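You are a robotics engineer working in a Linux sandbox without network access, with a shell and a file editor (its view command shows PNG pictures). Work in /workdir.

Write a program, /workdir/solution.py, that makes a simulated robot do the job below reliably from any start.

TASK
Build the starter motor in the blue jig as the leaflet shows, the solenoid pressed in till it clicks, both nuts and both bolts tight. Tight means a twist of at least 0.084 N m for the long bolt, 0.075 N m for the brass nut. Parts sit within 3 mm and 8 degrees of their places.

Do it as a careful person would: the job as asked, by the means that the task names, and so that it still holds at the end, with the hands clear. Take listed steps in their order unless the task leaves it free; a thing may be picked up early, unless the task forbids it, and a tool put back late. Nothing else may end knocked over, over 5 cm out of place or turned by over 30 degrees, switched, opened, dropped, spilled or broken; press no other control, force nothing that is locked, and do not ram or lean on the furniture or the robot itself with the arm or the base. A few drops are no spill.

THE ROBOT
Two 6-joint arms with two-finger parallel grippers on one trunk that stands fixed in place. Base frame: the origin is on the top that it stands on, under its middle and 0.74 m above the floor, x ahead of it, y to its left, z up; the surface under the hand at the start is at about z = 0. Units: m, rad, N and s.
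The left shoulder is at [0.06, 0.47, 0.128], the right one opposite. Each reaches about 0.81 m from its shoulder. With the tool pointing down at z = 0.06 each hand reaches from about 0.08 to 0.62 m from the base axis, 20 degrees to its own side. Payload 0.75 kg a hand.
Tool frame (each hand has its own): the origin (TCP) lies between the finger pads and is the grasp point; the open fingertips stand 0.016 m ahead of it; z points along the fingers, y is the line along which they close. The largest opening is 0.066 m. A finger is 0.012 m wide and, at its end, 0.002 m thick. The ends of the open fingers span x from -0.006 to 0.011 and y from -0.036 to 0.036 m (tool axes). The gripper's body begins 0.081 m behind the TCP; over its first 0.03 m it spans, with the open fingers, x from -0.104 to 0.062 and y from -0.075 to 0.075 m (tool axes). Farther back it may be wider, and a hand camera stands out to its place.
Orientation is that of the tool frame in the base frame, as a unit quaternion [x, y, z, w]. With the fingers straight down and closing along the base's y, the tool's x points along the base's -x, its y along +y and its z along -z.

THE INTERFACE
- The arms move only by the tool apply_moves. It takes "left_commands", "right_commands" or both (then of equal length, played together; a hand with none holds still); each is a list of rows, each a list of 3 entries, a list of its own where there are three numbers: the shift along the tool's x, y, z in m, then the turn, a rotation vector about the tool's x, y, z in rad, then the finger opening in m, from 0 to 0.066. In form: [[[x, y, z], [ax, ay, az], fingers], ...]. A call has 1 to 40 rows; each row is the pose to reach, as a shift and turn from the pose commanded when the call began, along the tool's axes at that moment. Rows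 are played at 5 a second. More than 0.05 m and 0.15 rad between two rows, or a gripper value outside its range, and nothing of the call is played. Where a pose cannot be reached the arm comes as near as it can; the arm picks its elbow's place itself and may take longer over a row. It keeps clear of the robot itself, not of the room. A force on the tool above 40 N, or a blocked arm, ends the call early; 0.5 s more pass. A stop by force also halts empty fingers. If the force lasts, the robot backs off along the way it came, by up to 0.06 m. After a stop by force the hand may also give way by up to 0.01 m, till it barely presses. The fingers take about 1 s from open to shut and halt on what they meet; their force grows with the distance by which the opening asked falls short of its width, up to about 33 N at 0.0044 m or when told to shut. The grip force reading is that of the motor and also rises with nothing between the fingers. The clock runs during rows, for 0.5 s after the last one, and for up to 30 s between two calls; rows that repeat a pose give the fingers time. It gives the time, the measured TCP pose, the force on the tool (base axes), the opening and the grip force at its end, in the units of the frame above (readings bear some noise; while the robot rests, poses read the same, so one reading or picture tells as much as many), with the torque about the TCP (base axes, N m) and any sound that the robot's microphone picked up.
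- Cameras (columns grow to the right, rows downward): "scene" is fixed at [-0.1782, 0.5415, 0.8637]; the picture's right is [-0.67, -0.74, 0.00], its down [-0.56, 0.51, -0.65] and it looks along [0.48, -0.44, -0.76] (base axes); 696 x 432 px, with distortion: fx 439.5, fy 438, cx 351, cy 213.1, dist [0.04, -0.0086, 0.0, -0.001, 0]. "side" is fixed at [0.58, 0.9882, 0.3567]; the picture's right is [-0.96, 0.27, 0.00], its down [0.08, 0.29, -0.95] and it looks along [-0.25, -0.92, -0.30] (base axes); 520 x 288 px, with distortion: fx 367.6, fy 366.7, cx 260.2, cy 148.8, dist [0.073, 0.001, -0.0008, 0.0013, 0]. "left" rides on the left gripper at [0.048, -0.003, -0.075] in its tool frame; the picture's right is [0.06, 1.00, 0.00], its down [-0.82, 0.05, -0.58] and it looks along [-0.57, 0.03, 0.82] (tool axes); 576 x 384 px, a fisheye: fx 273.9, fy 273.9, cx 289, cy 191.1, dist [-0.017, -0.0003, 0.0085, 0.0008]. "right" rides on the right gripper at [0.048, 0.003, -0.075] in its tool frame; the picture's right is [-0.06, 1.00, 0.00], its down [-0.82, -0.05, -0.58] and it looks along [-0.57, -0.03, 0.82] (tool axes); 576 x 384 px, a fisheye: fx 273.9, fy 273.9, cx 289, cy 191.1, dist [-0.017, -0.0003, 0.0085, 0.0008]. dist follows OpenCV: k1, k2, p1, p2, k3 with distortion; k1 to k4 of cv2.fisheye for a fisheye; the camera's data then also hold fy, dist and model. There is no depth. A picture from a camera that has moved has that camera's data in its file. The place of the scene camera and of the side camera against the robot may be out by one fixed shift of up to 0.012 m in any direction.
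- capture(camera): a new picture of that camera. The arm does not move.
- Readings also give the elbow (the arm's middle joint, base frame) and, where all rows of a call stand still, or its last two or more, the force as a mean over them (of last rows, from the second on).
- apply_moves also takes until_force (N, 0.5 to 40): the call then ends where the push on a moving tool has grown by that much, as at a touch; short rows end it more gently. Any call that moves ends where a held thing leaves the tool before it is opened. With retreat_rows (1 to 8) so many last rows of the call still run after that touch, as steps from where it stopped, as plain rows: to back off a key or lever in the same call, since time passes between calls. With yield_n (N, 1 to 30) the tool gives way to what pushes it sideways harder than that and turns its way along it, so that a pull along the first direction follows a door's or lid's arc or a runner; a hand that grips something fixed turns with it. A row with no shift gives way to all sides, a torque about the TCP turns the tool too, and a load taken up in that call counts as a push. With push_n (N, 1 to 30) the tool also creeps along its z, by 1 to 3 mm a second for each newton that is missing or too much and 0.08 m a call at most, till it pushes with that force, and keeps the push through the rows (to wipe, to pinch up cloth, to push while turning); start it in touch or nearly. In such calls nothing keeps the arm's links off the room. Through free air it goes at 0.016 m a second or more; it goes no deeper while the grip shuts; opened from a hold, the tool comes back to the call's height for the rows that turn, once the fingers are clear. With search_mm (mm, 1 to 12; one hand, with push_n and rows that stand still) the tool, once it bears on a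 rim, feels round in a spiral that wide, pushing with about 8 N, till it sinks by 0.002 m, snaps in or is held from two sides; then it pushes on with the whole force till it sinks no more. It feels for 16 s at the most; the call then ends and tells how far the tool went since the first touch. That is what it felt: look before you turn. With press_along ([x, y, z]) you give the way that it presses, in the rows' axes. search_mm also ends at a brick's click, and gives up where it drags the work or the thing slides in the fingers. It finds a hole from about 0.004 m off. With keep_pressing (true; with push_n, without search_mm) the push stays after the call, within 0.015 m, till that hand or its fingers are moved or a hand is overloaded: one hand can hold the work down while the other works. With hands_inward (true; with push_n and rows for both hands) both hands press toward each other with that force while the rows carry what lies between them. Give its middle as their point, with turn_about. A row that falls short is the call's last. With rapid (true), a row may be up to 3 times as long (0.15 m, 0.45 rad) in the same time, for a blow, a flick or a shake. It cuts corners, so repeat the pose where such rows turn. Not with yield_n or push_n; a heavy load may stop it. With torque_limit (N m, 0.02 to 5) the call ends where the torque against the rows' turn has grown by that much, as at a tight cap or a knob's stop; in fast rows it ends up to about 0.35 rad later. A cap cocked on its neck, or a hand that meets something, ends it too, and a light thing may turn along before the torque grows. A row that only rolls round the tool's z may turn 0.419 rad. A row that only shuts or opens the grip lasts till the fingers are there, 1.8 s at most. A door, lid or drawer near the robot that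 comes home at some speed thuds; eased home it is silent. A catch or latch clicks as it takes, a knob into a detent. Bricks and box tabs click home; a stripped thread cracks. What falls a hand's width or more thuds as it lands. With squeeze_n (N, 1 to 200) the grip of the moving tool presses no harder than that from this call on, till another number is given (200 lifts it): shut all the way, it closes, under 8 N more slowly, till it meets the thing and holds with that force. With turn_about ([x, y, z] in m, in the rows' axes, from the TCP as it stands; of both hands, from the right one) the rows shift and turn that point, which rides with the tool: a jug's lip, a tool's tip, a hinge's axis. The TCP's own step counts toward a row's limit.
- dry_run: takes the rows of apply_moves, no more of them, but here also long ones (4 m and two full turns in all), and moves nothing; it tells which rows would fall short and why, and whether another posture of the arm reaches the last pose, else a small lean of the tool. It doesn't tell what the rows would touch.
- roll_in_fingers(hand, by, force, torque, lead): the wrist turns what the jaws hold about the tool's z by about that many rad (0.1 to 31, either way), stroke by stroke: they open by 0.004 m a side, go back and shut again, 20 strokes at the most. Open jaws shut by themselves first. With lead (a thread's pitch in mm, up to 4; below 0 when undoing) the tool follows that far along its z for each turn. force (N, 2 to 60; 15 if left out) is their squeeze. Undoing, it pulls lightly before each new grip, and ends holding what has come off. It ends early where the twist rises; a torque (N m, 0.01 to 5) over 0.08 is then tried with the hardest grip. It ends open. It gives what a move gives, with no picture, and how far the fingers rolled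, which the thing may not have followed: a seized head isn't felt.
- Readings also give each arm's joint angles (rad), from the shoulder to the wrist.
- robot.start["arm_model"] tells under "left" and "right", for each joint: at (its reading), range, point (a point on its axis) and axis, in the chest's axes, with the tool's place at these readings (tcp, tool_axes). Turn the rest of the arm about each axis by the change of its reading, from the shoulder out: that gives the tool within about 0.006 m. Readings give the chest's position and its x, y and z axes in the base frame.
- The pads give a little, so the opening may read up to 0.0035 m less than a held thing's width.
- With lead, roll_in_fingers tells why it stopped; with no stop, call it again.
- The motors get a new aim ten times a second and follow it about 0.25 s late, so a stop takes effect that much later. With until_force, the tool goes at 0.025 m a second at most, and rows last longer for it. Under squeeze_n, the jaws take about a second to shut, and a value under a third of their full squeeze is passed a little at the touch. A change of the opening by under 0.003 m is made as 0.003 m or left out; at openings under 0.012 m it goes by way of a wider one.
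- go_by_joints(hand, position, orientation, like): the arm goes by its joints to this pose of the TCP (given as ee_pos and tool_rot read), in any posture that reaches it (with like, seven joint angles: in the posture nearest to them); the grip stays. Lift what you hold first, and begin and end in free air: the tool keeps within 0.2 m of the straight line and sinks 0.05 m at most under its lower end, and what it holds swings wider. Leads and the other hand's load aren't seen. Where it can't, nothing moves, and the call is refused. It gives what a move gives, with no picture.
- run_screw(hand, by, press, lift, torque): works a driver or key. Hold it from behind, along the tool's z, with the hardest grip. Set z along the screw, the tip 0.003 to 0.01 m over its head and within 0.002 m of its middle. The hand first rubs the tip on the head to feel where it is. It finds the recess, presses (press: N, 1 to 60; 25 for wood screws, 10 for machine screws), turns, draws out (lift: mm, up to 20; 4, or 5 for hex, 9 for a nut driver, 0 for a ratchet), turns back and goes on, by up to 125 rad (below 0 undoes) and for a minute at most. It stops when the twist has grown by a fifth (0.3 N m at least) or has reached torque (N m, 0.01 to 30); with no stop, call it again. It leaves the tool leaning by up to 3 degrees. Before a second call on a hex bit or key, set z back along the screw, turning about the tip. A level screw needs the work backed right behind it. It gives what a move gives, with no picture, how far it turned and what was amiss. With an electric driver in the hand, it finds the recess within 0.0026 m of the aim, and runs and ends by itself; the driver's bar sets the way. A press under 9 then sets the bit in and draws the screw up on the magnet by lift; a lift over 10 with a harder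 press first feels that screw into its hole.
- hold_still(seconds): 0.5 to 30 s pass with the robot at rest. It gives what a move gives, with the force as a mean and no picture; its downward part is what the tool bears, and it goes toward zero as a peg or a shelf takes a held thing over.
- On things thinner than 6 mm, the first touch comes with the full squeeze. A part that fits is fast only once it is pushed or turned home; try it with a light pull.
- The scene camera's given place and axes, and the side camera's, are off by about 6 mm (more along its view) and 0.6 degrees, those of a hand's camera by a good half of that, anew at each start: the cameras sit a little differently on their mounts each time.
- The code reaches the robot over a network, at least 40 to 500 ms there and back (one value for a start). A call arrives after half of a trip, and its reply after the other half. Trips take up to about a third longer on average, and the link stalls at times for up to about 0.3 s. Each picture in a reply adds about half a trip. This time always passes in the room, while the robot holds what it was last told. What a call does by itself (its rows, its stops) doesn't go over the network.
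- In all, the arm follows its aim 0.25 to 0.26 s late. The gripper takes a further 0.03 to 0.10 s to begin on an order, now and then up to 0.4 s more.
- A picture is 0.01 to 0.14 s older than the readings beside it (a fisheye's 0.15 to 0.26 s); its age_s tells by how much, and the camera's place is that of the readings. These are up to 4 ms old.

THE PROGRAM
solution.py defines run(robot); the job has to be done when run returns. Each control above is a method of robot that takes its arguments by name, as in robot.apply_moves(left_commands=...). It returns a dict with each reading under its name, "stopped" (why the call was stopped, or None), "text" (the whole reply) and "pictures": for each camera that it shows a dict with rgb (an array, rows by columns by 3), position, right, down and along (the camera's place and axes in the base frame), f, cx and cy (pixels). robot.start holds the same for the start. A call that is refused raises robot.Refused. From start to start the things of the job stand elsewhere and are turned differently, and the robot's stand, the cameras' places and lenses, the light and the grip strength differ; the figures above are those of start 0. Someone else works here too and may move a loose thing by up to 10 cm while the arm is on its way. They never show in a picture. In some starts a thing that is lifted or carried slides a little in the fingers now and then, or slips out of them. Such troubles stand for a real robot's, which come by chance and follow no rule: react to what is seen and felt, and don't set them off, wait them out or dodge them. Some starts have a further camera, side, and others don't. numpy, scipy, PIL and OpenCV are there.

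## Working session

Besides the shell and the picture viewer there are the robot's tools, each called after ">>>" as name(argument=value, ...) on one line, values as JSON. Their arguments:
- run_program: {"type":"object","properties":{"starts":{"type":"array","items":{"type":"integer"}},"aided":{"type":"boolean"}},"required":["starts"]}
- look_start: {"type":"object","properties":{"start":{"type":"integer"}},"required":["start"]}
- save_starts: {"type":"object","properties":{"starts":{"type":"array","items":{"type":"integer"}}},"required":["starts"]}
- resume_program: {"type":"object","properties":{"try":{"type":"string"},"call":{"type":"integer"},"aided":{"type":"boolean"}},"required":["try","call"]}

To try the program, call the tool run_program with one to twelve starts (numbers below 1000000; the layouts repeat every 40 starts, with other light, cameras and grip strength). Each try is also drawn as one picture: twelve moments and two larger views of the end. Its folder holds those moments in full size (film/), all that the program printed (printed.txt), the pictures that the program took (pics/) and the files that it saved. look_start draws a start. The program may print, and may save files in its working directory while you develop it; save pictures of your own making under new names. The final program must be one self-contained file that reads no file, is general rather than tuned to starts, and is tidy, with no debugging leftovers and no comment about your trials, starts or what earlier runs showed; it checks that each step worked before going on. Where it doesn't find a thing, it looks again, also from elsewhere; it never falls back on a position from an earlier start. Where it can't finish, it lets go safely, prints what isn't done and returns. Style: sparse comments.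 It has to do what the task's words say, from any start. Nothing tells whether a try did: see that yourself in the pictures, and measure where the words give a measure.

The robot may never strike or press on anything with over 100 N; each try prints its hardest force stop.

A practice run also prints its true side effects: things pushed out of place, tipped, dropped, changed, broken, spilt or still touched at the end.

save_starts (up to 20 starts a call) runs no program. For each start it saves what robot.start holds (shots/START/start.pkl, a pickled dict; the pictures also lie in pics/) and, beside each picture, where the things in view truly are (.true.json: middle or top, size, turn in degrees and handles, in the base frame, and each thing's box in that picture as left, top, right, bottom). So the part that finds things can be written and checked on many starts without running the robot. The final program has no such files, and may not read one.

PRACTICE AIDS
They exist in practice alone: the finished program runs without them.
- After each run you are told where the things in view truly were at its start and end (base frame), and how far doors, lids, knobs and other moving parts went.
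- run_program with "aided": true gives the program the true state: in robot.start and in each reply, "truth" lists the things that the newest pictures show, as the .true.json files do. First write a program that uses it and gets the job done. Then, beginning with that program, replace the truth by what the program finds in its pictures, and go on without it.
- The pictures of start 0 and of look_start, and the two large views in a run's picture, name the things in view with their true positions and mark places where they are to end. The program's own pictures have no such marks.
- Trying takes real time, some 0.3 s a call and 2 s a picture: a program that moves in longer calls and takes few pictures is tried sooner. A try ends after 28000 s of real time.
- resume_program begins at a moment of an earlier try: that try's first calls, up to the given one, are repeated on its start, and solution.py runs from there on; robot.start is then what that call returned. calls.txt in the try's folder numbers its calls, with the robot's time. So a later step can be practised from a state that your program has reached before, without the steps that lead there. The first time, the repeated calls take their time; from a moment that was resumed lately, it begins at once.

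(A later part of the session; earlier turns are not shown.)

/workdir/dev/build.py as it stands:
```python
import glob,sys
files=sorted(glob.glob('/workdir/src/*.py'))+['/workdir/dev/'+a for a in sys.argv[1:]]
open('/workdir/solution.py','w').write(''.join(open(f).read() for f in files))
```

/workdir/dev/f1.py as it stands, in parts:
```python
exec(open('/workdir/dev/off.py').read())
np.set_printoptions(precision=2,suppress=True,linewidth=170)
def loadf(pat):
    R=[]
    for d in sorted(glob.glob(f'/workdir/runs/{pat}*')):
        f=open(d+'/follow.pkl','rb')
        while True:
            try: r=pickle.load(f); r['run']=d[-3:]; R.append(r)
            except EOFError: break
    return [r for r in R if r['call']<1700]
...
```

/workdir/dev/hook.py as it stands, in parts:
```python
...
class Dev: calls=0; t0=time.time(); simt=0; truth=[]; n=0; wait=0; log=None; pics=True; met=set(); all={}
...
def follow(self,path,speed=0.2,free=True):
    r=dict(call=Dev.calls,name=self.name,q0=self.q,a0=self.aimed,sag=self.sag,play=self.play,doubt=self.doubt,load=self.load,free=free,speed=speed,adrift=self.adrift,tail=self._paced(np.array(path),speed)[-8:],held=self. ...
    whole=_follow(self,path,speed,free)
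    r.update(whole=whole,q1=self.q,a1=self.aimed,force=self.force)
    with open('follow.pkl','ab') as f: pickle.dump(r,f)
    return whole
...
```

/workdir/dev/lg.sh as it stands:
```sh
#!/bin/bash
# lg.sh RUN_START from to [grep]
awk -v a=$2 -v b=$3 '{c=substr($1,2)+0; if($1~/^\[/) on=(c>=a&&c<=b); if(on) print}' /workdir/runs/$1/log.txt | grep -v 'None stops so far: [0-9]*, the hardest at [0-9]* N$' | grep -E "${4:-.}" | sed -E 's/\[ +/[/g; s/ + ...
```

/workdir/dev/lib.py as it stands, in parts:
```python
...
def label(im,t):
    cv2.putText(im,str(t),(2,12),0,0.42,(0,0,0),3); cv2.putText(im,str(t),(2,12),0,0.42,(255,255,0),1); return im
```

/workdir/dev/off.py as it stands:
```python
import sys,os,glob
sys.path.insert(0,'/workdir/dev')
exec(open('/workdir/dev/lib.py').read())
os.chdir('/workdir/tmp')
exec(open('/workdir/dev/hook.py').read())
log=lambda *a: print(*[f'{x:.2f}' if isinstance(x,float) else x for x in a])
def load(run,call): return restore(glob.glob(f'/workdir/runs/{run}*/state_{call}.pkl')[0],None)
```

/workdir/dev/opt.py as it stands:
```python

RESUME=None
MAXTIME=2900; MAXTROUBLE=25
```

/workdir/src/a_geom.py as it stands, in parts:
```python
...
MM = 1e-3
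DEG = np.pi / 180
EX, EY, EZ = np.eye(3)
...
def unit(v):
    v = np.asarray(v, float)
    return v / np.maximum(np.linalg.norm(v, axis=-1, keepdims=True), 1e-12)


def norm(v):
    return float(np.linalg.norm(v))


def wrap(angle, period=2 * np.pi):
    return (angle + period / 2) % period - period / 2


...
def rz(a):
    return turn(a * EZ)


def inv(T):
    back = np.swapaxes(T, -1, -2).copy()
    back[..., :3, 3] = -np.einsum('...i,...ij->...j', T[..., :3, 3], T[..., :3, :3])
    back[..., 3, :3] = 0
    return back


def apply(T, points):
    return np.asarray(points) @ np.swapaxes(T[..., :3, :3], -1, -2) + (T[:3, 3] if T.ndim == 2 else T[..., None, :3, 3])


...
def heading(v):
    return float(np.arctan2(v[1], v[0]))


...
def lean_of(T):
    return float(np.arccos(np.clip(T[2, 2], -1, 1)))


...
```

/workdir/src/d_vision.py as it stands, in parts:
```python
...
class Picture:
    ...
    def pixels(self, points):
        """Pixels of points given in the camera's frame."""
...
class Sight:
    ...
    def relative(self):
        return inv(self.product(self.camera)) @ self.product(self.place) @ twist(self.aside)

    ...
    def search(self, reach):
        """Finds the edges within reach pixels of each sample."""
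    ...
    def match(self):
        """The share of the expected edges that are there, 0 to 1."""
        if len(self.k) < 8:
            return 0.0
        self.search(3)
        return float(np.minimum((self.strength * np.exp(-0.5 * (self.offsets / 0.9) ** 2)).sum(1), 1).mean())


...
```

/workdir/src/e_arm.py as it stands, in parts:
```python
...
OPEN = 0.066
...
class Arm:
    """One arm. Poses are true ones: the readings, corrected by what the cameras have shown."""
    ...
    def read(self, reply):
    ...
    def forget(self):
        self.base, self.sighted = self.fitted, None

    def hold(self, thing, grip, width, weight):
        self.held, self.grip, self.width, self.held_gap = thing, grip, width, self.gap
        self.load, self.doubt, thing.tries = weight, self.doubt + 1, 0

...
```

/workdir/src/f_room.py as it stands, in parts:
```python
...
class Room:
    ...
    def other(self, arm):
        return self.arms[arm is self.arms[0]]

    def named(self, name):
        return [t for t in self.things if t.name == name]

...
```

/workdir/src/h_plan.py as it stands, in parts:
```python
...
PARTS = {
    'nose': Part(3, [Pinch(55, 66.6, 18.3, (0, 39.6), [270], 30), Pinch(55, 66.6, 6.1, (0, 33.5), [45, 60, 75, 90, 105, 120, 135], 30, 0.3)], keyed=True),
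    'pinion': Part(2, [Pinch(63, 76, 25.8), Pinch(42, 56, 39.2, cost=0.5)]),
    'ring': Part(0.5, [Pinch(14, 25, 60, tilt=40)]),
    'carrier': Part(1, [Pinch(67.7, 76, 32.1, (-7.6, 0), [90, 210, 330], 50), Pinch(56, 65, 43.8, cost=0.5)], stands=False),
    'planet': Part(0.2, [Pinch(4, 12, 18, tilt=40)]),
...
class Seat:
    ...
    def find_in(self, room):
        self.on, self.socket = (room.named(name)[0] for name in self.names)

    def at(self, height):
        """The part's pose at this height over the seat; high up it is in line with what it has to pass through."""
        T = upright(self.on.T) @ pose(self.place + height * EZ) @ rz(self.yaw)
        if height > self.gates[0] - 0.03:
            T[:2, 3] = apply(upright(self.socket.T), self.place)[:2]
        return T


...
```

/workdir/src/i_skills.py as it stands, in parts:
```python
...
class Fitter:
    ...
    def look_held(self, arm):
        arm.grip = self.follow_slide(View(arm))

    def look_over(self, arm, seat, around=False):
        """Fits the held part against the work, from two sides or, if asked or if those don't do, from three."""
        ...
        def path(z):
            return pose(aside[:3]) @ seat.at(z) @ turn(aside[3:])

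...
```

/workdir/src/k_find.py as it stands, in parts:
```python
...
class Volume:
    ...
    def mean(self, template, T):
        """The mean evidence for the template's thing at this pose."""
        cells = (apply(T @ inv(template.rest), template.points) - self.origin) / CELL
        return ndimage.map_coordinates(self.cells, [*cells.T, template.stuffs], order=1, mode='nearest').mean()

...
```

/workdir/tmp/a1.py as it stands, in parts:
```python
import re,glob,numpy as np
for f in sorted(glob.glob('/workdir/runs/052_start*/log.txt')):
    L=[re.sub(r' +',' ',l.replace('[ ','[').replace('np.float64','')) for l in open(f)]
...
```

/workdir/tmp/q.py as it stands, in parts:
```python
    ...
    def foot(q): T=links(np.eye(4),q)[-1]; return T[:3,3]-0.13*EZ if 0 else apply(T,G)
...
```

View /workdir/tmp/o.png

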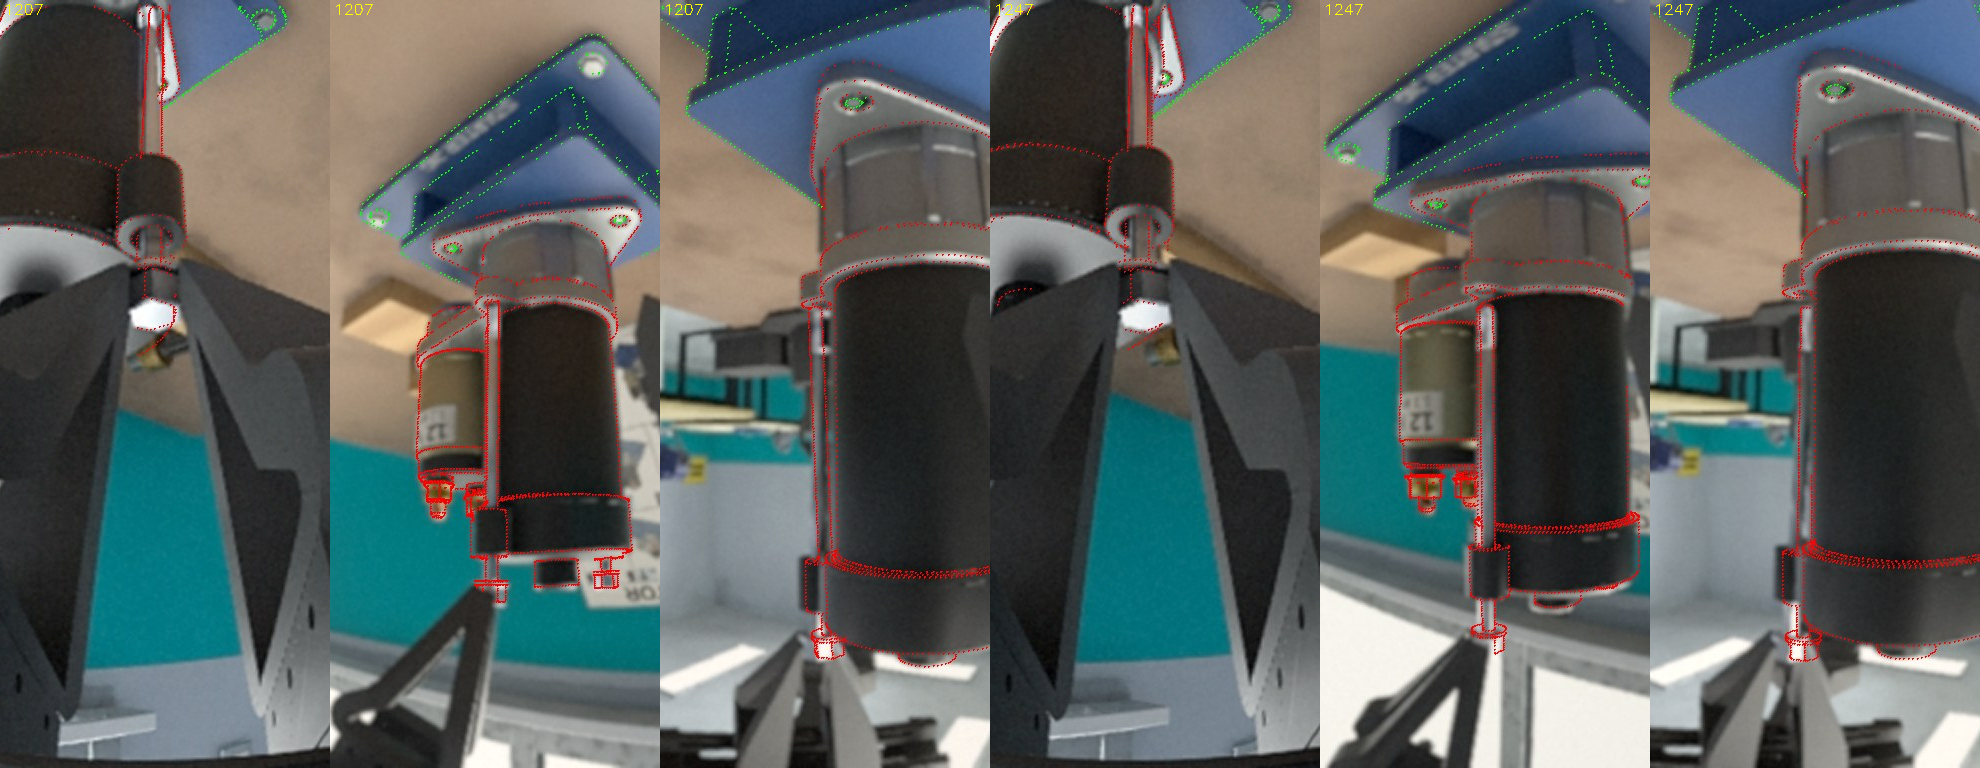

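```bash
cd /workdir; cat > tmp/z1.py <<'E'
import cv2,glob,numpy as np
f=sorted(glob.glob('runs/056_start147/ov/1247_*'))[-1]
im=cv2.imread(f)
out=[]
for k,(x,y) in [(0,(570,50)),(0,(570,230)),(1,(586,320)),(1,(586,600)),(2,(575,320)),(2,(572,600))]:
    x+=1152*k
    out.append(cv2.resize(im[max(y-70,0):max(y-70,0)+150,x-45:x+45],None,fx=3.7,fy=3.7,interpolation=cv2.INTER_CUBIC))
cv2.imwrite('tmp/o.png',np.hstack(out))
E
python3 tmp/z1.py; W=200 dev/lg.sh 056_start147 1160 1250 | grep -v lower
```

```text
[1160 2298s] study l[0.1 -0.1 -0.2] 0.52 r[-0.1 -0.4 -1.4] 0.62 motor [0. -0.3]
[1160 2298s] inspect bolt [-3.1 -2.8 0.7 -1.5 0.8 -1.9] 0.59 0.61
[1160 2298s] TRUTH [('brush cover', [0.325, -0.03, 0.22], -90.0, 0), ('long bolt', [0.368, -0.03, 0.173], -101.0, 0), ('long bolt', [0.467, -0.29, 0.071], -107.0, 0)]
[1160 2298s] CHECKPOINT place bolt rss 357 1160 real 2718 wait 1770 cpu 579
[1160 2298s] plan right [np.int64(12), np.int64(2)] True -0.62 -0.60 [0. 20.]
[1163 2304s] locate bolt [0.6 0.8 -0.1] [0.6 0.1 -0.7] tool [0.1 -0.1 -0.4 0.2 0.1 -0.1] 0.74
[1166 2307s] locate bolt [-0.5 -0.2 -0.1] [-0.2 -0. 1.1] tool [-0.3 -0.1 0. 0. -0.1 0. ] 0.73
[1169 2312s] at grasp [0.1 -0.6 0.5 0. 0.2 -0.2] [0.2 -1.4 1.9]
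[1171 2315s] gap 10.10 10.40 30.20 [0.9 -1.4 1.3 0.2 0.2 0.3]
[1173 2317s] held bolt [-2. -0.7 2.8 -0.3 0.1 -0.3] 0.67 0.69 0.02 
[1173 2317s] insert -0.00 [0. 6.]
[1174 2321s] route True 40 tilt 0.00 [0.3 -0. 1.8 0.2 0.9 -0.6] [1.2 0.3 0.7 -0.1 1.7 0.1] 0.26
[1178 2326s] held bolt [-0.3 -0.1 1. -0.2 -0.1 -0.2] 0.55 0.57 0.02 
[1180 2335s] study r[-0.5 -2.5 1. ] 0.62 l[-2.2 -2.2 -2.1] 0.47 l[2.6 -1.7 -2.2] 0.51 motor [0.3 0.5] [-0. 0.2 0.2]
[1180 2335s] over bolt [-2.6 -0.5 1. -0.5 0.9 0.4] 0.57 0.56 0.48 [('est-true', array([2. , -1. , 1.4]), 0, 0.8)]
[1180 2335s] gate [-0.8 2. 8.9] [-0.8 0.1 2.5]
[1186 2341s] held bolt [0.8 0.6 0.1 0.3 -0.2 0.3] 0.66 0.66 0.00 
[1188 2350s] study r[-0.7 -0.1 -1.2] 0.55 l[-0.2 -0.4 -0.2] 0.51 l[2.4 -5.7 1. ] 0.47 motor [0.2 0.5] [0.1 0.2 -0.8]
[1188 2350s] over bolt [-2. 0.3 0. 0.1 0.5 -0.1] 0.57 0.53 0.62 [('est-true', array([2. , 0.4, 2.1]), 1, 0.3)]
[1188 2350s] gate [-0.9 1.7 0.5] [0.2 0.2 -0. ]
[1205 2374s] held bolt [1.3 1.2 -0.3 0.6 -0.2 0.7] 0.59 0.60 0.01 
[1207 2379s] study r[-0.4 -1.2 1.2] 0.59 l[0.7 0.1 -0. ] 0.45 l[1.7 -0.3 0.6] 0.48 motor [-0. -0.2] [-0.4 -0.6 4.1]
[1207 2379s] over bolt [0.3 -2.2 -0.7 -1.5 0.2 -0.2] 0.49 0.52 0.44 [('est-true', array([1.1, 0.3, 1.3]), 1, 2.3)]
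[1207 2379s] gate [-0.8 -2.3 -2.2] [-2.3 0.5 -2.1]
[1213 2385s] held bolt [-0.3 0.6 -0. 0.3 0.1 0.4] 0.48 0.54 0.11 [0.5 3. 0.8 1.7 0. 3.2]
[1215 2391s] study r[0.2 0.5 -0.1] 0.58 l[-0.6 0.7 -0.3] 0.49 l[-1.6 -1.4 -1.7] 0.43 motor [-0.4 -0. ] [-0.2 -0. -0.9]
[1215 2391s] over bolt [0.7 1.2 1.3 0.6 -0.4 1.5] 0.38 0.43 0.48 [('est-true', array([0.4, -1. , 2.3]), 3, 0.7)]
[1215 2391s] gate [0.5 3. -0.3] [0.7 -0.3 1.4]
[1221 2397s] held bolt [1.7 1.6 -0.5 0.9 -0.4 1.2] 0.53 0.56 0.03 
[1223 2402s] study r[-0.2 -0.4 0.5] 0.57 l[1.3 -0.9 -0.6] 0.41 l[2.1 1.2 0.5] 0.49 motor [0.1 0.1] [-0.4 -0.2 0.1]
[1223 2402s] over bolt [0.4 0.8 0.2 0.2 -0.1 1.7] 0.38 0.51 0.39 [('est-true', array([0.8, -2.3, 2. ]), 3, 0.1)]
[1223 2402s] gate [-0.4 2.3 0.4] [0.1 0. 1.9]
[1230 2410s] held bolt [0.8 0.9 -0.8 0.6 -0.1 0.8] 0.52 0.54 0.01 
[1230 2410s] study r[0.1 -0.2 -0.5] 0.56 l[-0.3 0.6 -0.2] 0.48 motor [-0.3 -0.1] [-0.7 0.4 -1.5]
[1230 2410s] over bolt [4.2 0.3 -0.9 0.2 -1.6 0.8] 0.44 0.45 [('est-true', array([0.1, -2.6, 1.8]), 3, 0.7)]
[1230 2410s] gauge 4.21
[1230 2410s] caught 4.21 [0. 0.]
[1233 2413s] held bolt [-0.3 1. 0. 0.6 0. 0.7] 0.47 0.49 0.02 
[1235 2419s] study r[-0.4 -0.1 0.5] 0.56 l[-0. 0.3 0.1] 0.48 l[2.1 -3.3 -1.7] 0.42 motor [-0. 0.2] [0.6 0.1 1.2]
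[1235 2419s] over bolt [-1.3 0.1 0.7 0.1 0.6 1.2] 0.34 0.42 0.50 [('est-true', array([1.5, -1.9, 1.3]), 3, 0.4)]
[1235 2419s] gate [-0.2 2.5 0.5] [0.1 0.3 1. ]
[1242 2426s] held bolt [0.3 1.1 -0.5 0.6 -0.1 0.7] 0.50 0.52 0.03 
[1242 2426s] study r[-0.2 -0.9 -0.1] 0.54 l[0.5 0.2 -0.4] 0.40 motor [-0.1 -0.3] [0. 0.7 -0.6]
[1242 2426s] over bolt [-1.5 -1. 0. -0. 0.8 0.4] 0.51 0.54 [('est-true', array([0.5, -1.4, 2.7]), 3, 1.5)]
[1242 2426s] gauge 5.10
[1242 2426s] caught 5.10 [0. 0.]
[1245 2429s] held bolt [0.7 2.5 0.2 1.3 -0.4 1.6] 0.61 0.62 0.01 
[1247 2435s] study r[-0.2 0.6 -0.4] 0.55 l[-0.2 0. -0.2] 0.42 l[1.7 3.2 -0.2] 0.48 motor [-0.3 0.1] [-0.1 -0.4 0.3]
[1247 2435s] over bolt [-0.5 0.8 0.1 0.1 0.1 1.5] 0.39 0.47 0.37 [('est-true', array([1.4, -2.7, 1.9]), 3, 0.1)]
[1247 2435s] gate [0. 2.3 0.2] [0.1 0. 1.4]
```

View /workdir/tmp/o.png

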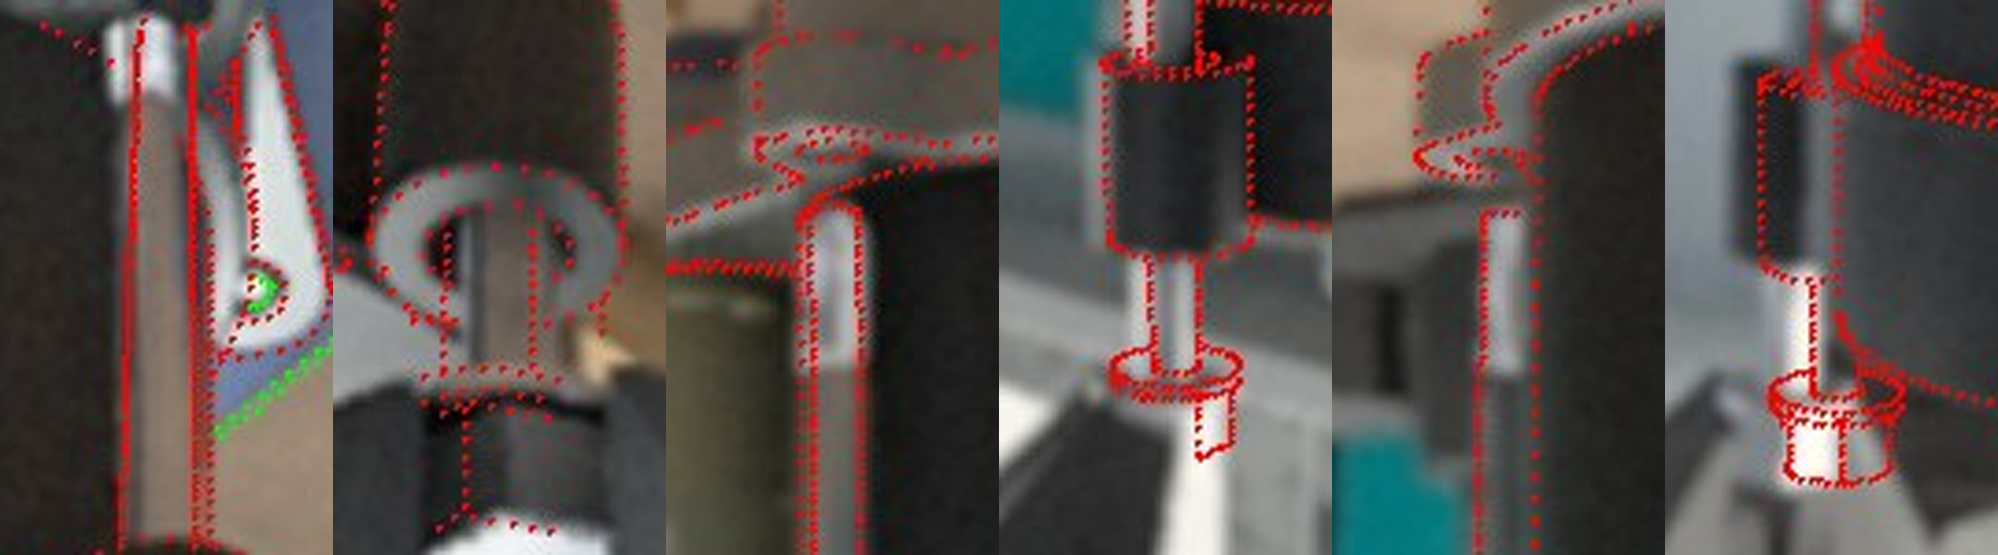

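```bash
cd /workdir; ls runs/056_start147 | grep -v state_; ls runs/056_start147/pics | sort -n | tail -6; f=$(ls runs/056_start147/pics/*.json | sort -t/ -k4 -n | tail -1); cat $f; echo; cat dev/x8.py; cat dev/go.sh; cat dev/lib.py; grep -c capture runs/056_start147/calls.txt; ls runs/056_start147/pics/*.png | wc -l; head -5 runs/056_start147/calls.txt; ls runs/056_start147/pics | sort -n | head -20; nproc; free -g
```

```text
calls.txt
film
film.png
follow.pkl
log.txt
met.txt
ov
pics
printed.txt
solution.py
1466_right.json
1466_right.png
1467_left.json
1467_left.png
1469_left.json
1469_left.png
{"position": [0.3806, 0.1455, 0.1721], "right": [0.8901, -0.4496, -0.0745], "down": [0.0294, -0.1066, 0.9939], "along": [-0.4548, -0.8869, -0.0817], "f": 273.9, "cx": 289.0, "cy": 191.1, "fy": 273.9, "dist": [-0.017, -0.0003, 0.0085, 0.0008], "model": "fisheye", "age_s": 0.188}

RESUME=None; PRE=''; STOP=0; MAXTROUBLE=99; MAXTIME=3600; SKIP=True
import resource
class Halt(Exception): pass
def dev_trouble(job):
    Dev.troubles=getattr(Dev,'troubles',0)+1
    if Dev.troubles>MAXTROUBLE or Dev.simt>MAXTIME: raise Halt()
def quiet(f):
    def g(*a,**k):
        was,Dev.pics=Dev.pics,False
        try: return f(*a,**k)
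        finally: Dev.pics=was
    return g
survey,recognise,find_turn=quiet(survey),quiet(recognise),quiet(find_turn)
def work(job):
    if not job.room.things: survey(job.room,['rack','pad','stand',*(seat.name for seat in seats())])
    skipped=[]
    while len(job.todo)>STOP:
        action,seat=job.todo[0]; checkpoint(job,f'{action} {seat.name} rss {resource.getrusage(0).ru_maxrss//1000}')
        try: getattr(job,action)(seat)
        except Halt: raise
        except Exception as t:
            print('FAILED',action,seat.name,'at',Dev.calls,t); log('FAILED',action,seat.name,t)
            if not isinstance(t,Trouble): traceback.print_exc(file=sys.stdout)
            if not SKIP or seat.name in ('nose','carrier','solenoid','cover') and action=='place' or Dev.simt>MAXTIME: raise Trouble('dev')
            job.empty_hands(seat); skipped.append(seat)
            job.todo=[job.todo[0]]+[x for x in job.todo[1:] if x[1] is not seat or action!='place']
        job.todo.pop(0); job.mend()
        log('TRUTH',[(t['name'],t['centre'],t['yaw'],t['tilt']) for t in Dev.truth if NAMES[t['name']] in (seat.name,seat.socket.name)])
    checkpoint(job,'end')
def run(robot):
    robot=Proxy(robot)
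    try:
        job=restore(RESUME,robot) if RESUME else Job(robot)
        room=job.room; exec(PRE)
        try: work(job); print('built',round(Dev.simt))
        except (Trouble,Halt) as t: print('stopped',t,round(Dev.simt),len(job.todo))
        if not STOP: job.clear_away()
    except Exception: traceback.print_exc(file=sys.stdout)
#!/bin/bash
# go.sh RUN CALL extra-python files...
echo -e "\nRESUME=$( [ "$1" = - ] && echo None || echo "'$(ls -d /workdir/runs/$1* | head -1)/state_$2.pkl'")\n$3" > /workdir/dev/opt.py
shift 3; python3 /workdir/dev/build.py hook.py "$@" opt.py; python3 -c "import ast;ast.parse(open('/workdir/solution.py').read())"
import glob,pickle,json,time,sys,os
for _f in sorted(glob.glob('/workdir/src/[a-y]_*.py')): exec(compile(open(_f).read(),_f,'exec'))
np.set_printoptions(precision=2,suppress=True,linewidth=170)
from util import save,tile,start,truth,loadpic
def crop(pic,M,shape,n=300,half=None,marks=(),gamma=0.75,centre=None):
    c=apply(M,shape.middle if centre is None else centre); half=half or shape.radius*1.0
    d=unit(c); up=M[:3,2]
    if abs(d@up)>0.97: up=np.array([0,1.,0])
    r=unit(np.cross(d,up)); dn=np.cross(d,r); f=half/norm(c)
    u,v=np.meshgrid(np.linspace(-f,f,n),np.linspace(-f,f,n))
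    uv=pic.pixels(d+u[...,None]*r+v[...,None]*dn).astype('f4')
    im=(255*(cv2.remap(pic.rgb,uv,None,cv2.INTER_CUBIC)/255.)**gamma).astype(np.uint8)
    for P,col in marks:
        q=np.c_[P@r,P@dn]/(P@d)[:,None]; q=((q/f+1)/2*(n-1)).round().astype(int)
        q=q[((q>=0)&(q<n-1)).all(1)]; im[q[:,1],q[:,0]]=col; im[q[:,1],q[:,0]+1]=col
    return im
def draw(s,n=300,**kw):
    M=s.relative(); k=outline(s.picture,s.shape,M,[(sh,inv(s.product(s.camera))@s.product(ch)) for sh,ch in s.screens],most=3000)
    return crop(s.picture,M,s.shape,n,marks=[(apply(M,s.shape.points[k]),(255,0,0))],**kw)
def label(im,t):
    cv2.putText(im,str(t),(2,12),0,0.42,(0,0,0),3); cv2.putText(im,str(t),(2,12),0,0.42,(255,255,0),1); return im
424
428
1 0.9 s go_by_joints
2 2.0 s apply_moves
3 2.3 s capture
4 4.1 s apply_moves
5 4.4 s capture
000_left.json
000_left.png
000_right.json
000_right.png
000_scene.json
000_scene.png
000_side.json
000_side.png
003_left.json
003_left.png
005_left.json
005_left.png
010_right.json
010_right.png
012_right.json
012_right.png
018_scene.json
018_scene.png
019_scene.json
019_scene.png
2
               total        used        free      shared  buff/cache   available
Mem:               3           0           3           0           0           3
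Swap:              0           0           0
```

```bash
cd /workdir; cp -r src tmp/src_bak7; cat > dev/br.py <<'E'
# replays the looks at held bolts
exec(open('/workdir/dev/off.py').read())
import re,json
from PIL import Image
def episodes(run):
    d=glob.glob(f'/workdir/runs/{run}*')[0]; L=open(d+'/log.txt',errors='ignore').read().split('\n')
    caps=[int(l.split()[0]) for l in open(d+'/calls.txt') if 'capture' in l]
    pics=sorted([f for f in glob.glob(d+'/pics/*.png') if not os.path.basename(f).startswith('000')],key=lambda f:int(os.path.basename(f).split('_')[0]))
    pic=dict(zip(caps,pics)); F=[]
    with open(d+'/follow.pkl','rb') as f:
        try:
            while 1: F.append(pickle.load(f))
        except EOFError: pass
    out=[]; ep=None
    for l in L:
        m=re.match(r'\[(\d+) ',l)
        if not m: continue
        c=int(m[1])
        if 'CHECKPOINT' in l:
            ep=dict(run=run,call=c,ev=[],pic=pic,F=F,caps=caps) if 'place bolt' in l else None
            if ep: out.append(ep)
        elif ep is None: continue
        elif '] plan ' in l:
            if 'k' in ep: ep=None; continue
            ep['arm']=l.split()[3]; ep['k']=tuple(map(int,re.findall(r'int64\((\d+)\)',l)))
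        elif '] gap ' in l: ep['gap']=float(l.split()[3])/1000
        elif '] held bolt' in l and not ep['ev']: ep['ev'].append((c,1,None))
        elif '] over bolt' in l:
            rest=l.split(']',2)[2]; n=len(rest.split('[')[0].split()); m=re.search(r'array\(\[(.*?)\]\), (\d+), ([\d.]+)',rest)
            ep['ev'].append((c,n,m and (np.array(eval(m[1])),int(m[2]),float(m[3]))))
    return [e for e in out if len(e['ev'])>1]
def replay(ep,each,most=14):
    job=load(ep['run'],ep['call']); room=job.room; seat=job.todo[0][1]; seat.find_in(room); f=job.fitter
    arm=next(a for a in room.arms if a.name==ep['arm']); other=room.other(arm); arm.forget(); other.forget()
    thing=min([t for t in room.named('bolt') if not t.seated],key=lambda t:norm(t.middle-seat.on.middle))
    grasp=PARTS['bolt'].tools[ep['k']]
    if ep['gap']<0.0101: grasp=rz(-wrap(heading(grasp[:3,1])-np.pi/2,np.pi/3))@grasp
    arm.gap=ep['gap']; other.gap=OPEN; arm.hold(thing,inv(grasp),0.0104,0.2)
    def setq(c):
        for a in room.arms:
            r=[r for r in ep['F'] if r['name']==a.name and r['call']<c]
            if r and not np.array_equal(a.q,r[-1]['q1']): a.q=r[-1]['q1']
    for c,n,tr in ep['ev'][:most]:
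        cs=[x for x in ep['caps'] if x<=c][-n:]; queue=list(cs); setq(cs[0])
        def picture(a):
            p=ep['pic'][queue.pop(0)]; assert a.name in p,(p,a.name,c)
            data=json.load(open(p[:-3]+'json')); data['rgb']=np.array(Image.open(p).convert('RGB')); return Picture(data)
        Arm.picture=picture; f.watch=lambda *a: setq(queue[0])
        Dev.calls=c
        if n==1: f.look_held(arm); continue
        kept=[]; st=Fitter.study
        def study(*a,**k): kept[:]=st(f,*a,**k); return list(kept)
        f.study=study
        try: f.look_over(arm,seat,n==3)
        except IndexError: pass
        each(c,arm,seat,tr,kept)
E
cat > dev/b1.py <<'E'
exec(open('/workdir/dev/br.py').read())
Dev.pics=False; log=lambda *a:None; T={}
for run in sys.argv[1:]:
    for ep in episodes(run):
        print(run,ep['call'],ep['arm'],ep['k'],ep['gap'],len(ep['ev']))
        def each(c,arm,seat,tr,sights):
            m=apply(arm.part,arm.held.shape.middle)
            if tr: T[run,c]=(m-tr[0]*MM,tr[1])
            print('  ',c,(arm.foot-seat.at(0)[:3,3])/MM,round(lean_of(arm.part)/DEG,1),tr)
        replay(ep,each)
pickle.dump(T,open(f'/workdir/tmp/bt_{sys.argv[1]}.pkl','wb'))
E
(python3 dev/b1.py 056_start144 056_start147 056_start128 > tmp/b1a.txt 2>&1 &  python3 dev/b1.py 056_start132 056_start148 056_start157 056_start158 > tmp/b1b.txt 2>&1; wait); cat tmp/b1a.txt | cut -c1-120 | head -60; tail -3 tmp/b1b.txt
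```

```text
056_start144 1298 right (0, 9) 0.012199999999999999 26
   1316 [  2.4   8.6 147. ] 4.3 (array([0.5, 1.5, 1.3]), 4, 4.3)
   1322 [  0.8  -1.3 132.8] 0.2 (array([0.9, 1.3, 2.3]), 0, 0.2)
   1328 [  1.1  -0.4 121.9] 0.6 (array([0.8, 1.1, 2.4]), 0, 0.6)
   1347 [-1.8 -2.5  7. ] 1.2 (array([0.1, 0.7, 2.7]), 0, 1.2)
   1352 [0.7 3.2 5.8] 1.1 (array([0.5, 2. , 1.4]), 1, 1.1)
   1358 [-1.  -4.2  7.9] 1.5 (array([-0.6, -0.2,  2.5]), 0, 1.5)
   1362 [-0.6 -1.1  4.4] 1.1 (array([-0.9, -1. ,  2. ]), 1, 1.0)
   1367 [-1.8 -2.9 11.2] 1.7 (array([-1.6, -2.1,  2.7]), 2, 1.7)
   1372 [-10.3  -5.5   8.2] 5.6 (array([-1.9, -1.6,  1. ]), 3, 1.6)
   1380 [-7.9 -3.8  4.2] 4.2 (array([-0.9,  0.4,  1.4]), 2, 1.9)
   1385 [-8.6 -4.1 10.7] 5.0 (array([-2.5, -1.3,  0.9]), 1, 2.1)
   1391 [-10.5 -11.   10.1] 6.9 (array([-2.2, -1.1,  1.2]), 4, 0.3)
   1397 [-11.   -9.2   4.8] 5.3 (array([-2. , -2.1,  1.1]), 4, 0.3)
056_start144 1486 right (12, 2) 0.012199999999999999 6
   1505 [ -2.2  -6.8 143.5] 0.7 (array([-0.1, -3.5,  1.3]), 0, 0.7)
   1511 [  0.2  -3.1 132.3] 0.5 (array([ 0.4, -3.8,  2.1]), 1, 0.5)
   1516 [  0.2  -2.8 124.5] 0.4 (array([ 0.6, -3.3,  3.2]), 1, 0.4)
   1536 [-1.  -1.3  4. ] 0.4 (array([-1.2, -2. ,  2.8]), 2, 0.4)
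   1544 [4.4 8.2 0.8] 3.4 (array([1. , 2.7, 2.5]), 2, 3.5)
056_start147 1092 right (12, 1) 0.012199999999999999 6
   1111 [  2.2  -2.8 142.8] 1.2 (array([ 1.9, -0.9,  2.5]), 1, 1.3)
   1119 [  0.4  -0.6 122.4] 0.7 (array([ 2.8, -0.2,  1.9]), 2, 0.7)
   1143 [3.3 3.8 6.3] 3.2 (array([ 0.5, -0.8,  0.7]), 4, 3.1)
   1151 [0.3 0.5 6.7] 0.2 (array([ 0.7, -0.5,  2.3]), 1, 0.2)
   1155 [ 1.3 -1.9  1. ] 0.7 (array([ 0.8, -0.9,  2.5]), 0, 0.7)
056_start147 1160 right (12, 2) 0.0101 30
   1180 [  2.6  -0.5 140.9] 0.8 (array([ 2. , -1. ,  1.4]), 0, 0.8)
   1188 [  2.7   0.2 123.5] 0.3 (array([2. , 0.4, 2.1]), 1, 0.3)
   1207 [-1.3  2.   4.8] 2.3 (array([1.1, 0.3, 1.3]), 1, 2.3)
   1215 [ 2.1 -2.2  6.9] 0.7 (array([ 0.4, -1. ,  2.3]), 3, 0.7)
   1223 [ 2.2 -1.2  7.2] 1.0 (array([ 0.8, -2.3,  2. ]), 3, 0.1)
   1230 [ 0.8 -1.4  4.1] 1.0 (array([ 0.1, -2.6,  1.8]), 3, 0.7)
   1235 [ 2.  -1.1  8.9] 0.4 (array([ 1.5, -1.9,  1.3]), 3, 0.4)
   1242 [4.1 0.3 5. ] 1.5 (array([ 0.5, -1.4,  2.7]), 3, 1.5)
   1247 [ 1.4 -1.   9.4] 0.7 (array([ 1.4, -2.7,  1.9]), 3, 0.1)
   1259 [ 1.7 -4.   4.5] 1.8 (array([ 0.3, -3.4,  1.8]), 4, 1.5)
   1264 [5.4 2.  7.6] 2.9 (array([ 2. , -1.9,  1. ]), 4, 2.9)
   1272 [ 5.9 -2.5  8.5] 3.4 (array([ 2.8, -3.2,  2.2]), 3, 0.9)
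   1280 [3.8 0.3 7.8] 2.7 (array([ 2.9, -3.2,  2.3]), 3, 1.0)
056_start128 1038 right (8, 1) 0.0101 21
   1059 [  0.1  -4.  141.3] 0.4 (array([-0.7, -1.3, -0.2]), 1, 0.4)
   1066 [  3.1  -2.2 124.4] 0.9 (array([ 1.6, -1.4,  1. ]), 0, 1.0)
   1087 [-2.6  1.   7.8] 1.2 (array([ 0.3, -1.2,  0.4]), 1, 1.7)
   1093 [0.6 0.3 7.4] 0.7 (array([-0.2, -1.3,  0.8]), 2, 0.3)
   1097 [-5.1  9.   4.7] 4.3 (array([-2.9,  3.5,  2.1]), 1, 4.3)
   1102 [-0.8  2.6 10.1] 1.6 (array([-3.5,  2.9,  1.4]), 3, 1.2)
   1110 [-1.2  1.3  9.7] 1.0 (array([-3.2,  3.4,  2.1]), 3, 0.8)
   1118 [0.5 0.1 3.9] 0.6 (array([-4. ,  4.1,  1.9]), 4, 0.4)
   1123 [0.4 3.7 9.3] 1.5 (array([-2.1,  6.6,  0.8]), 4, 1.0)
   1128 [  5.3 -14.1   9.1] 5.9 (array([ 0.4, -0.1,  1.4]), 4, 6.5)
   1136 [-0.2 -1.3  7.3] 0.6 (array([-0.6, -0. , -0.1]), 3, 0.2)
   1145 [0.9 0.2 3.4] 1.3 (array([ 0.1, -1. ,  0.9]), 2, 1.2)
   1150 [3.1 3.  7.2] 2.0 (array([0.7, 1.5, 0.4]), 3, 2.0)
056_start128 1202 right (8, 2) 0.0099 6
   1220 [ -0.6   2.5 141.8] 0.5 (array([0. , 1.6, 1.4]), 1, 0.5)
   1228 [ -1.8  -3.5 130.7] 0.6 (array([-0. , -0.2,  1.3]), 0, 0.6)
   1236 [ -0.7  -3.6 123.5] 0.1 (array([-0.1,  0.4,  1.1]), 1, 0.2)
   1255 [-0.3  0.5  5.6] 0.3 (array([-0.7,  0.6,  0.3]), 0, 0.3)
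   1260 [ 7.4  0.5 -0. ] 3.2 (array([-0.8,  0.9,  1.8]), 0, 0.8)
   1370 [ -0.8   2.6 122.4] 0.1 (array([-0.9, -1. ,  1.9]), 0, 0.1)
   1387 [-0.4  1.3  3.2] 0.3 (array([ 0.5,  1.4, -1.1]), 0, 0.1)
   1392 [-2.4 -0.8 -2. ] 1.2 (array([-0.3,  2.4, -0.6]), 0, 0.9)
```

```bash
cd /workdir; cat >> dev/br.py <<'E'
def strip(s,scale=3.2,half=11,z0=-10,z1=140):
    M=s.relative(); eye=inv(M)[:3,3]; side=unit(np.cross(EZ,eye))
    u,z=np.meshgrid(np.arange(-half,half,1/scale),np.arange(z1,z0,-1/scale))
    uv=s.picture.pixels(apply(M,(u[...,None]*side+z[...,None]*EZ)*MM)).astype('f4')
    im=(255*(cv2.remap(s.picture.rgb,uv,None,cv2.INTER_CUBIC)/255.)**0.8).astype(np.uint8)
    for x in (-2.5,2.5):
        im[int((z1-134)*scale):int(z1*scale):5,int(round((half+x)*scale))]=(255,0,0)
    for zz in (0,134): im[int((z1-zz)*scale),::5]=(255,0,0)
    im[:,0]=0
    return im
def sheet(strips,cols=28):
    strips=strips+[strips[0]*0]*(-len(strips)%cols)
    cv2.imwrite('/workdir/tmp/o.png',np.vstack([np.hstack(strips[i:i+cols]) for i in range(0,len(strips),cols)])[:,:,::-1])
E
cat > dev/b2.py <<'E'
exec(open('/workdir/dev/br.py').read())
Dev.pics=False; log=lambda *a:None; out=[]
for run in sys.argv[1:]:
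    for ep in episodes('056_start'+run)[:2]:
        n=[0]
        def each(c,arm,seat,tr,sights):
            if arm.foot[2]-seat.at(0)[2,3]<0.02 and n[0]<2:
                n[0]+=1
                for s in sights:
                    if s.thing is arm.held: out.append(label(strip(s),f'{run if s.view.arm is arm else c}'))
        replay(ep,each,7)
sheet(out)
E
python3 dev/b2.py 144 147 128 132 148 157 158
```

```text
(no output)
```

View /workdir/tmp/o.png

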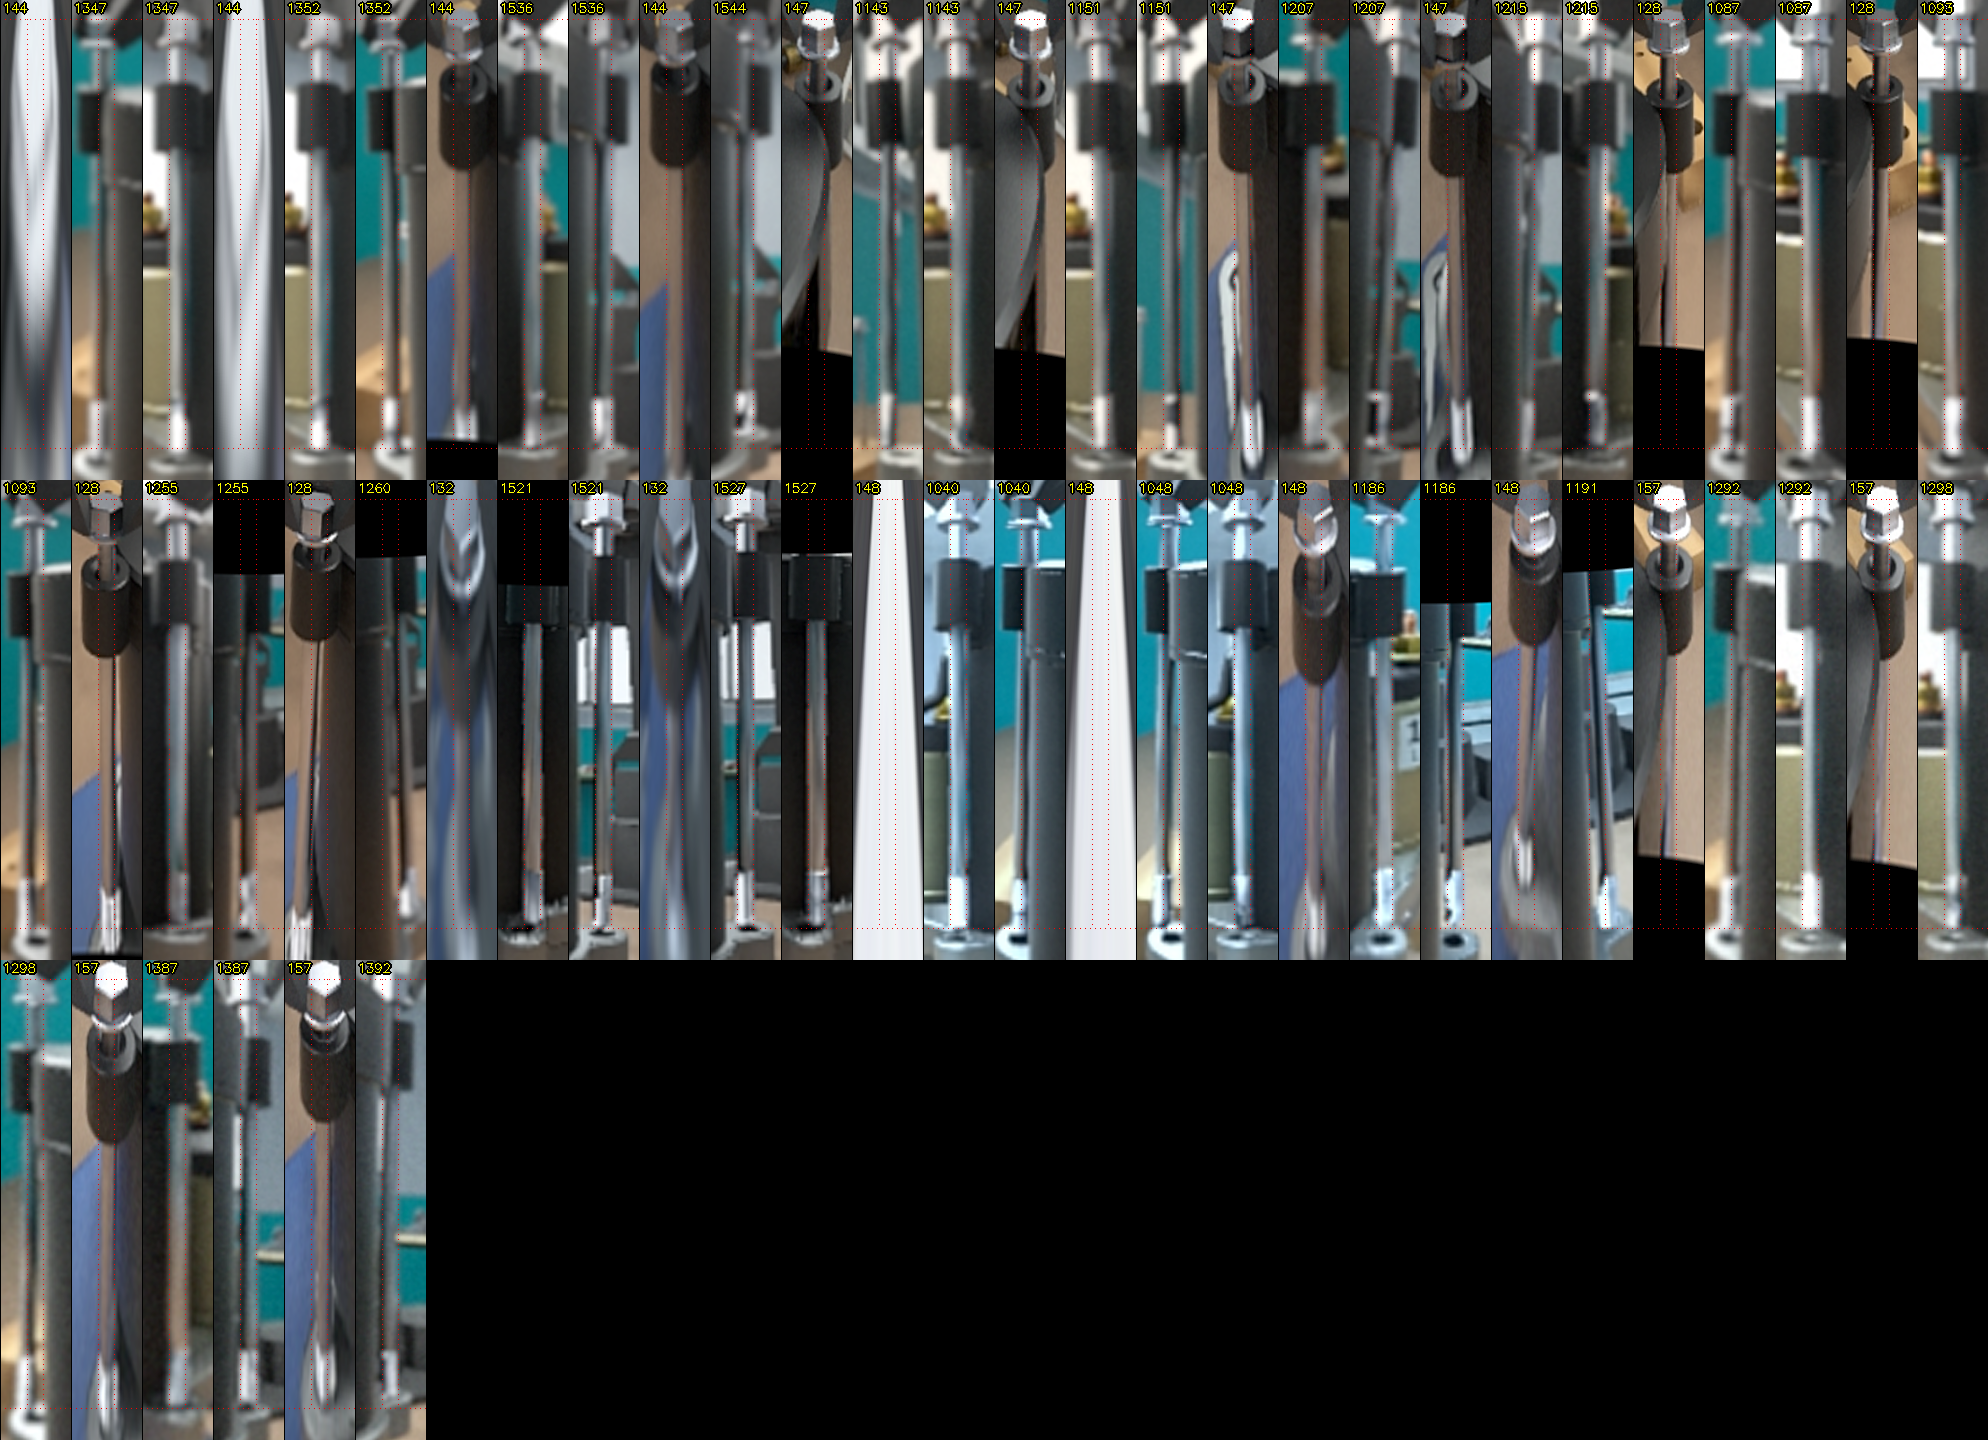

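```bash
cd /workdir; cat > dev/b3.py <<'E'
exec(open('/workdir/dev/br.py').read())
Dev.pics=False; log=lambda *a:None; data=[]
for run in sys.argv[2:]:
    for ep in episodes('056_start'+run)[:2]:
        n=[0]
        def each(c,arm,seat,tr,sights):
            if arm.foot[2]-seat.at(0)[2,3]<0.02 and n[0]<5:
                n[0]+=1
                for s in sights:
                    if s.thing is arm.held and s.view.arm is not arm:
                        M=s.relative(); eye=inv(M)[:3,3]; side=unit(np.cross(EZ,eye))
                        u,z=np.meshgrid(np.arange(-14,14.01,0.25),np.arange(26,-10,-0.25))
                        uv=s.picture.pixels(apply(M,(u[...,None]*side+z[...,None]*EZ)*MM)).astype('f4')
                        data.append((run,c,cv2.remap(s.picture.rgb,uv,None,cv2.INTER_CUBIC)))
        replay(ep,each,10)
pickle.dump(data,open(f'/workdir/tmp/feet{sys.argv[1]}.pkl','wb'))
E
(python3 dev/b3.py 0 144 147 128 & python3 dev/b3.py 1 132 148 157 158; wait)
cat > dev/b4.py <<'E'
import pickle,numpy as np,cv2
from scipy import ndimage
D=sum((pickle.load(open(f'/workdir/tmp/feet{i}.pkl','rb')) for i in (0,1)),[])
u=np.arange(-14,14.01,0.25); z=np.arange(26,-10,-0.25); out=[]
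for run,c,im in D:
    tone=np.sqrt(im[(z>4)&(z<14.5)][::2].min(-1).astype('f4'))
    slope=ndimage.gaussian_filter1d(tone,2.5,axis=1,order=1)*4
    slope=(slope/(np.abs(slope)+1)).mean(0)
    rise,fall=slope[:-20],-slope[20:]; uu=u[10:-10]
    score=(rise+fall)/2-0.25*np.abs(rise-fall)
    k=(score-0.002*uu**2).argmax()
    w=np.maximum(score-0.6*score[k],0)*(np.abs(uu-uu[k])<2); x=(w*uu).sum()/w.sum()
    im=im.copy(); second=score[np.abs(uu-uu[k])>3].max()
    for d in (-2.5,2.5): im[::6,int(round((x+d+14)*4))]=(255,0,0)
    cv2.putText(im,f'{score[k]:.2f} {second:.2f}',(2,11),0,0.38,(255,255,0),1); cv2.putText(im,f'{run} {c}',(2,140),0,0.35,(0,255,255),1); im[:,0]=0
    out.append(im)
cols=15; out+=[out[0]*0]*(-len(out)%cols)
cv2.imwrite('/workdir/tmp/o.png',cv2.resize(np.vstack([np.hstack(out[i:i+cols]) for i in range(0,len(out),cols)])[:,:,::-1],None,fx=1.18,fy=1.18))
E
python3 dev/b4.py
```

```text
(no output)
```

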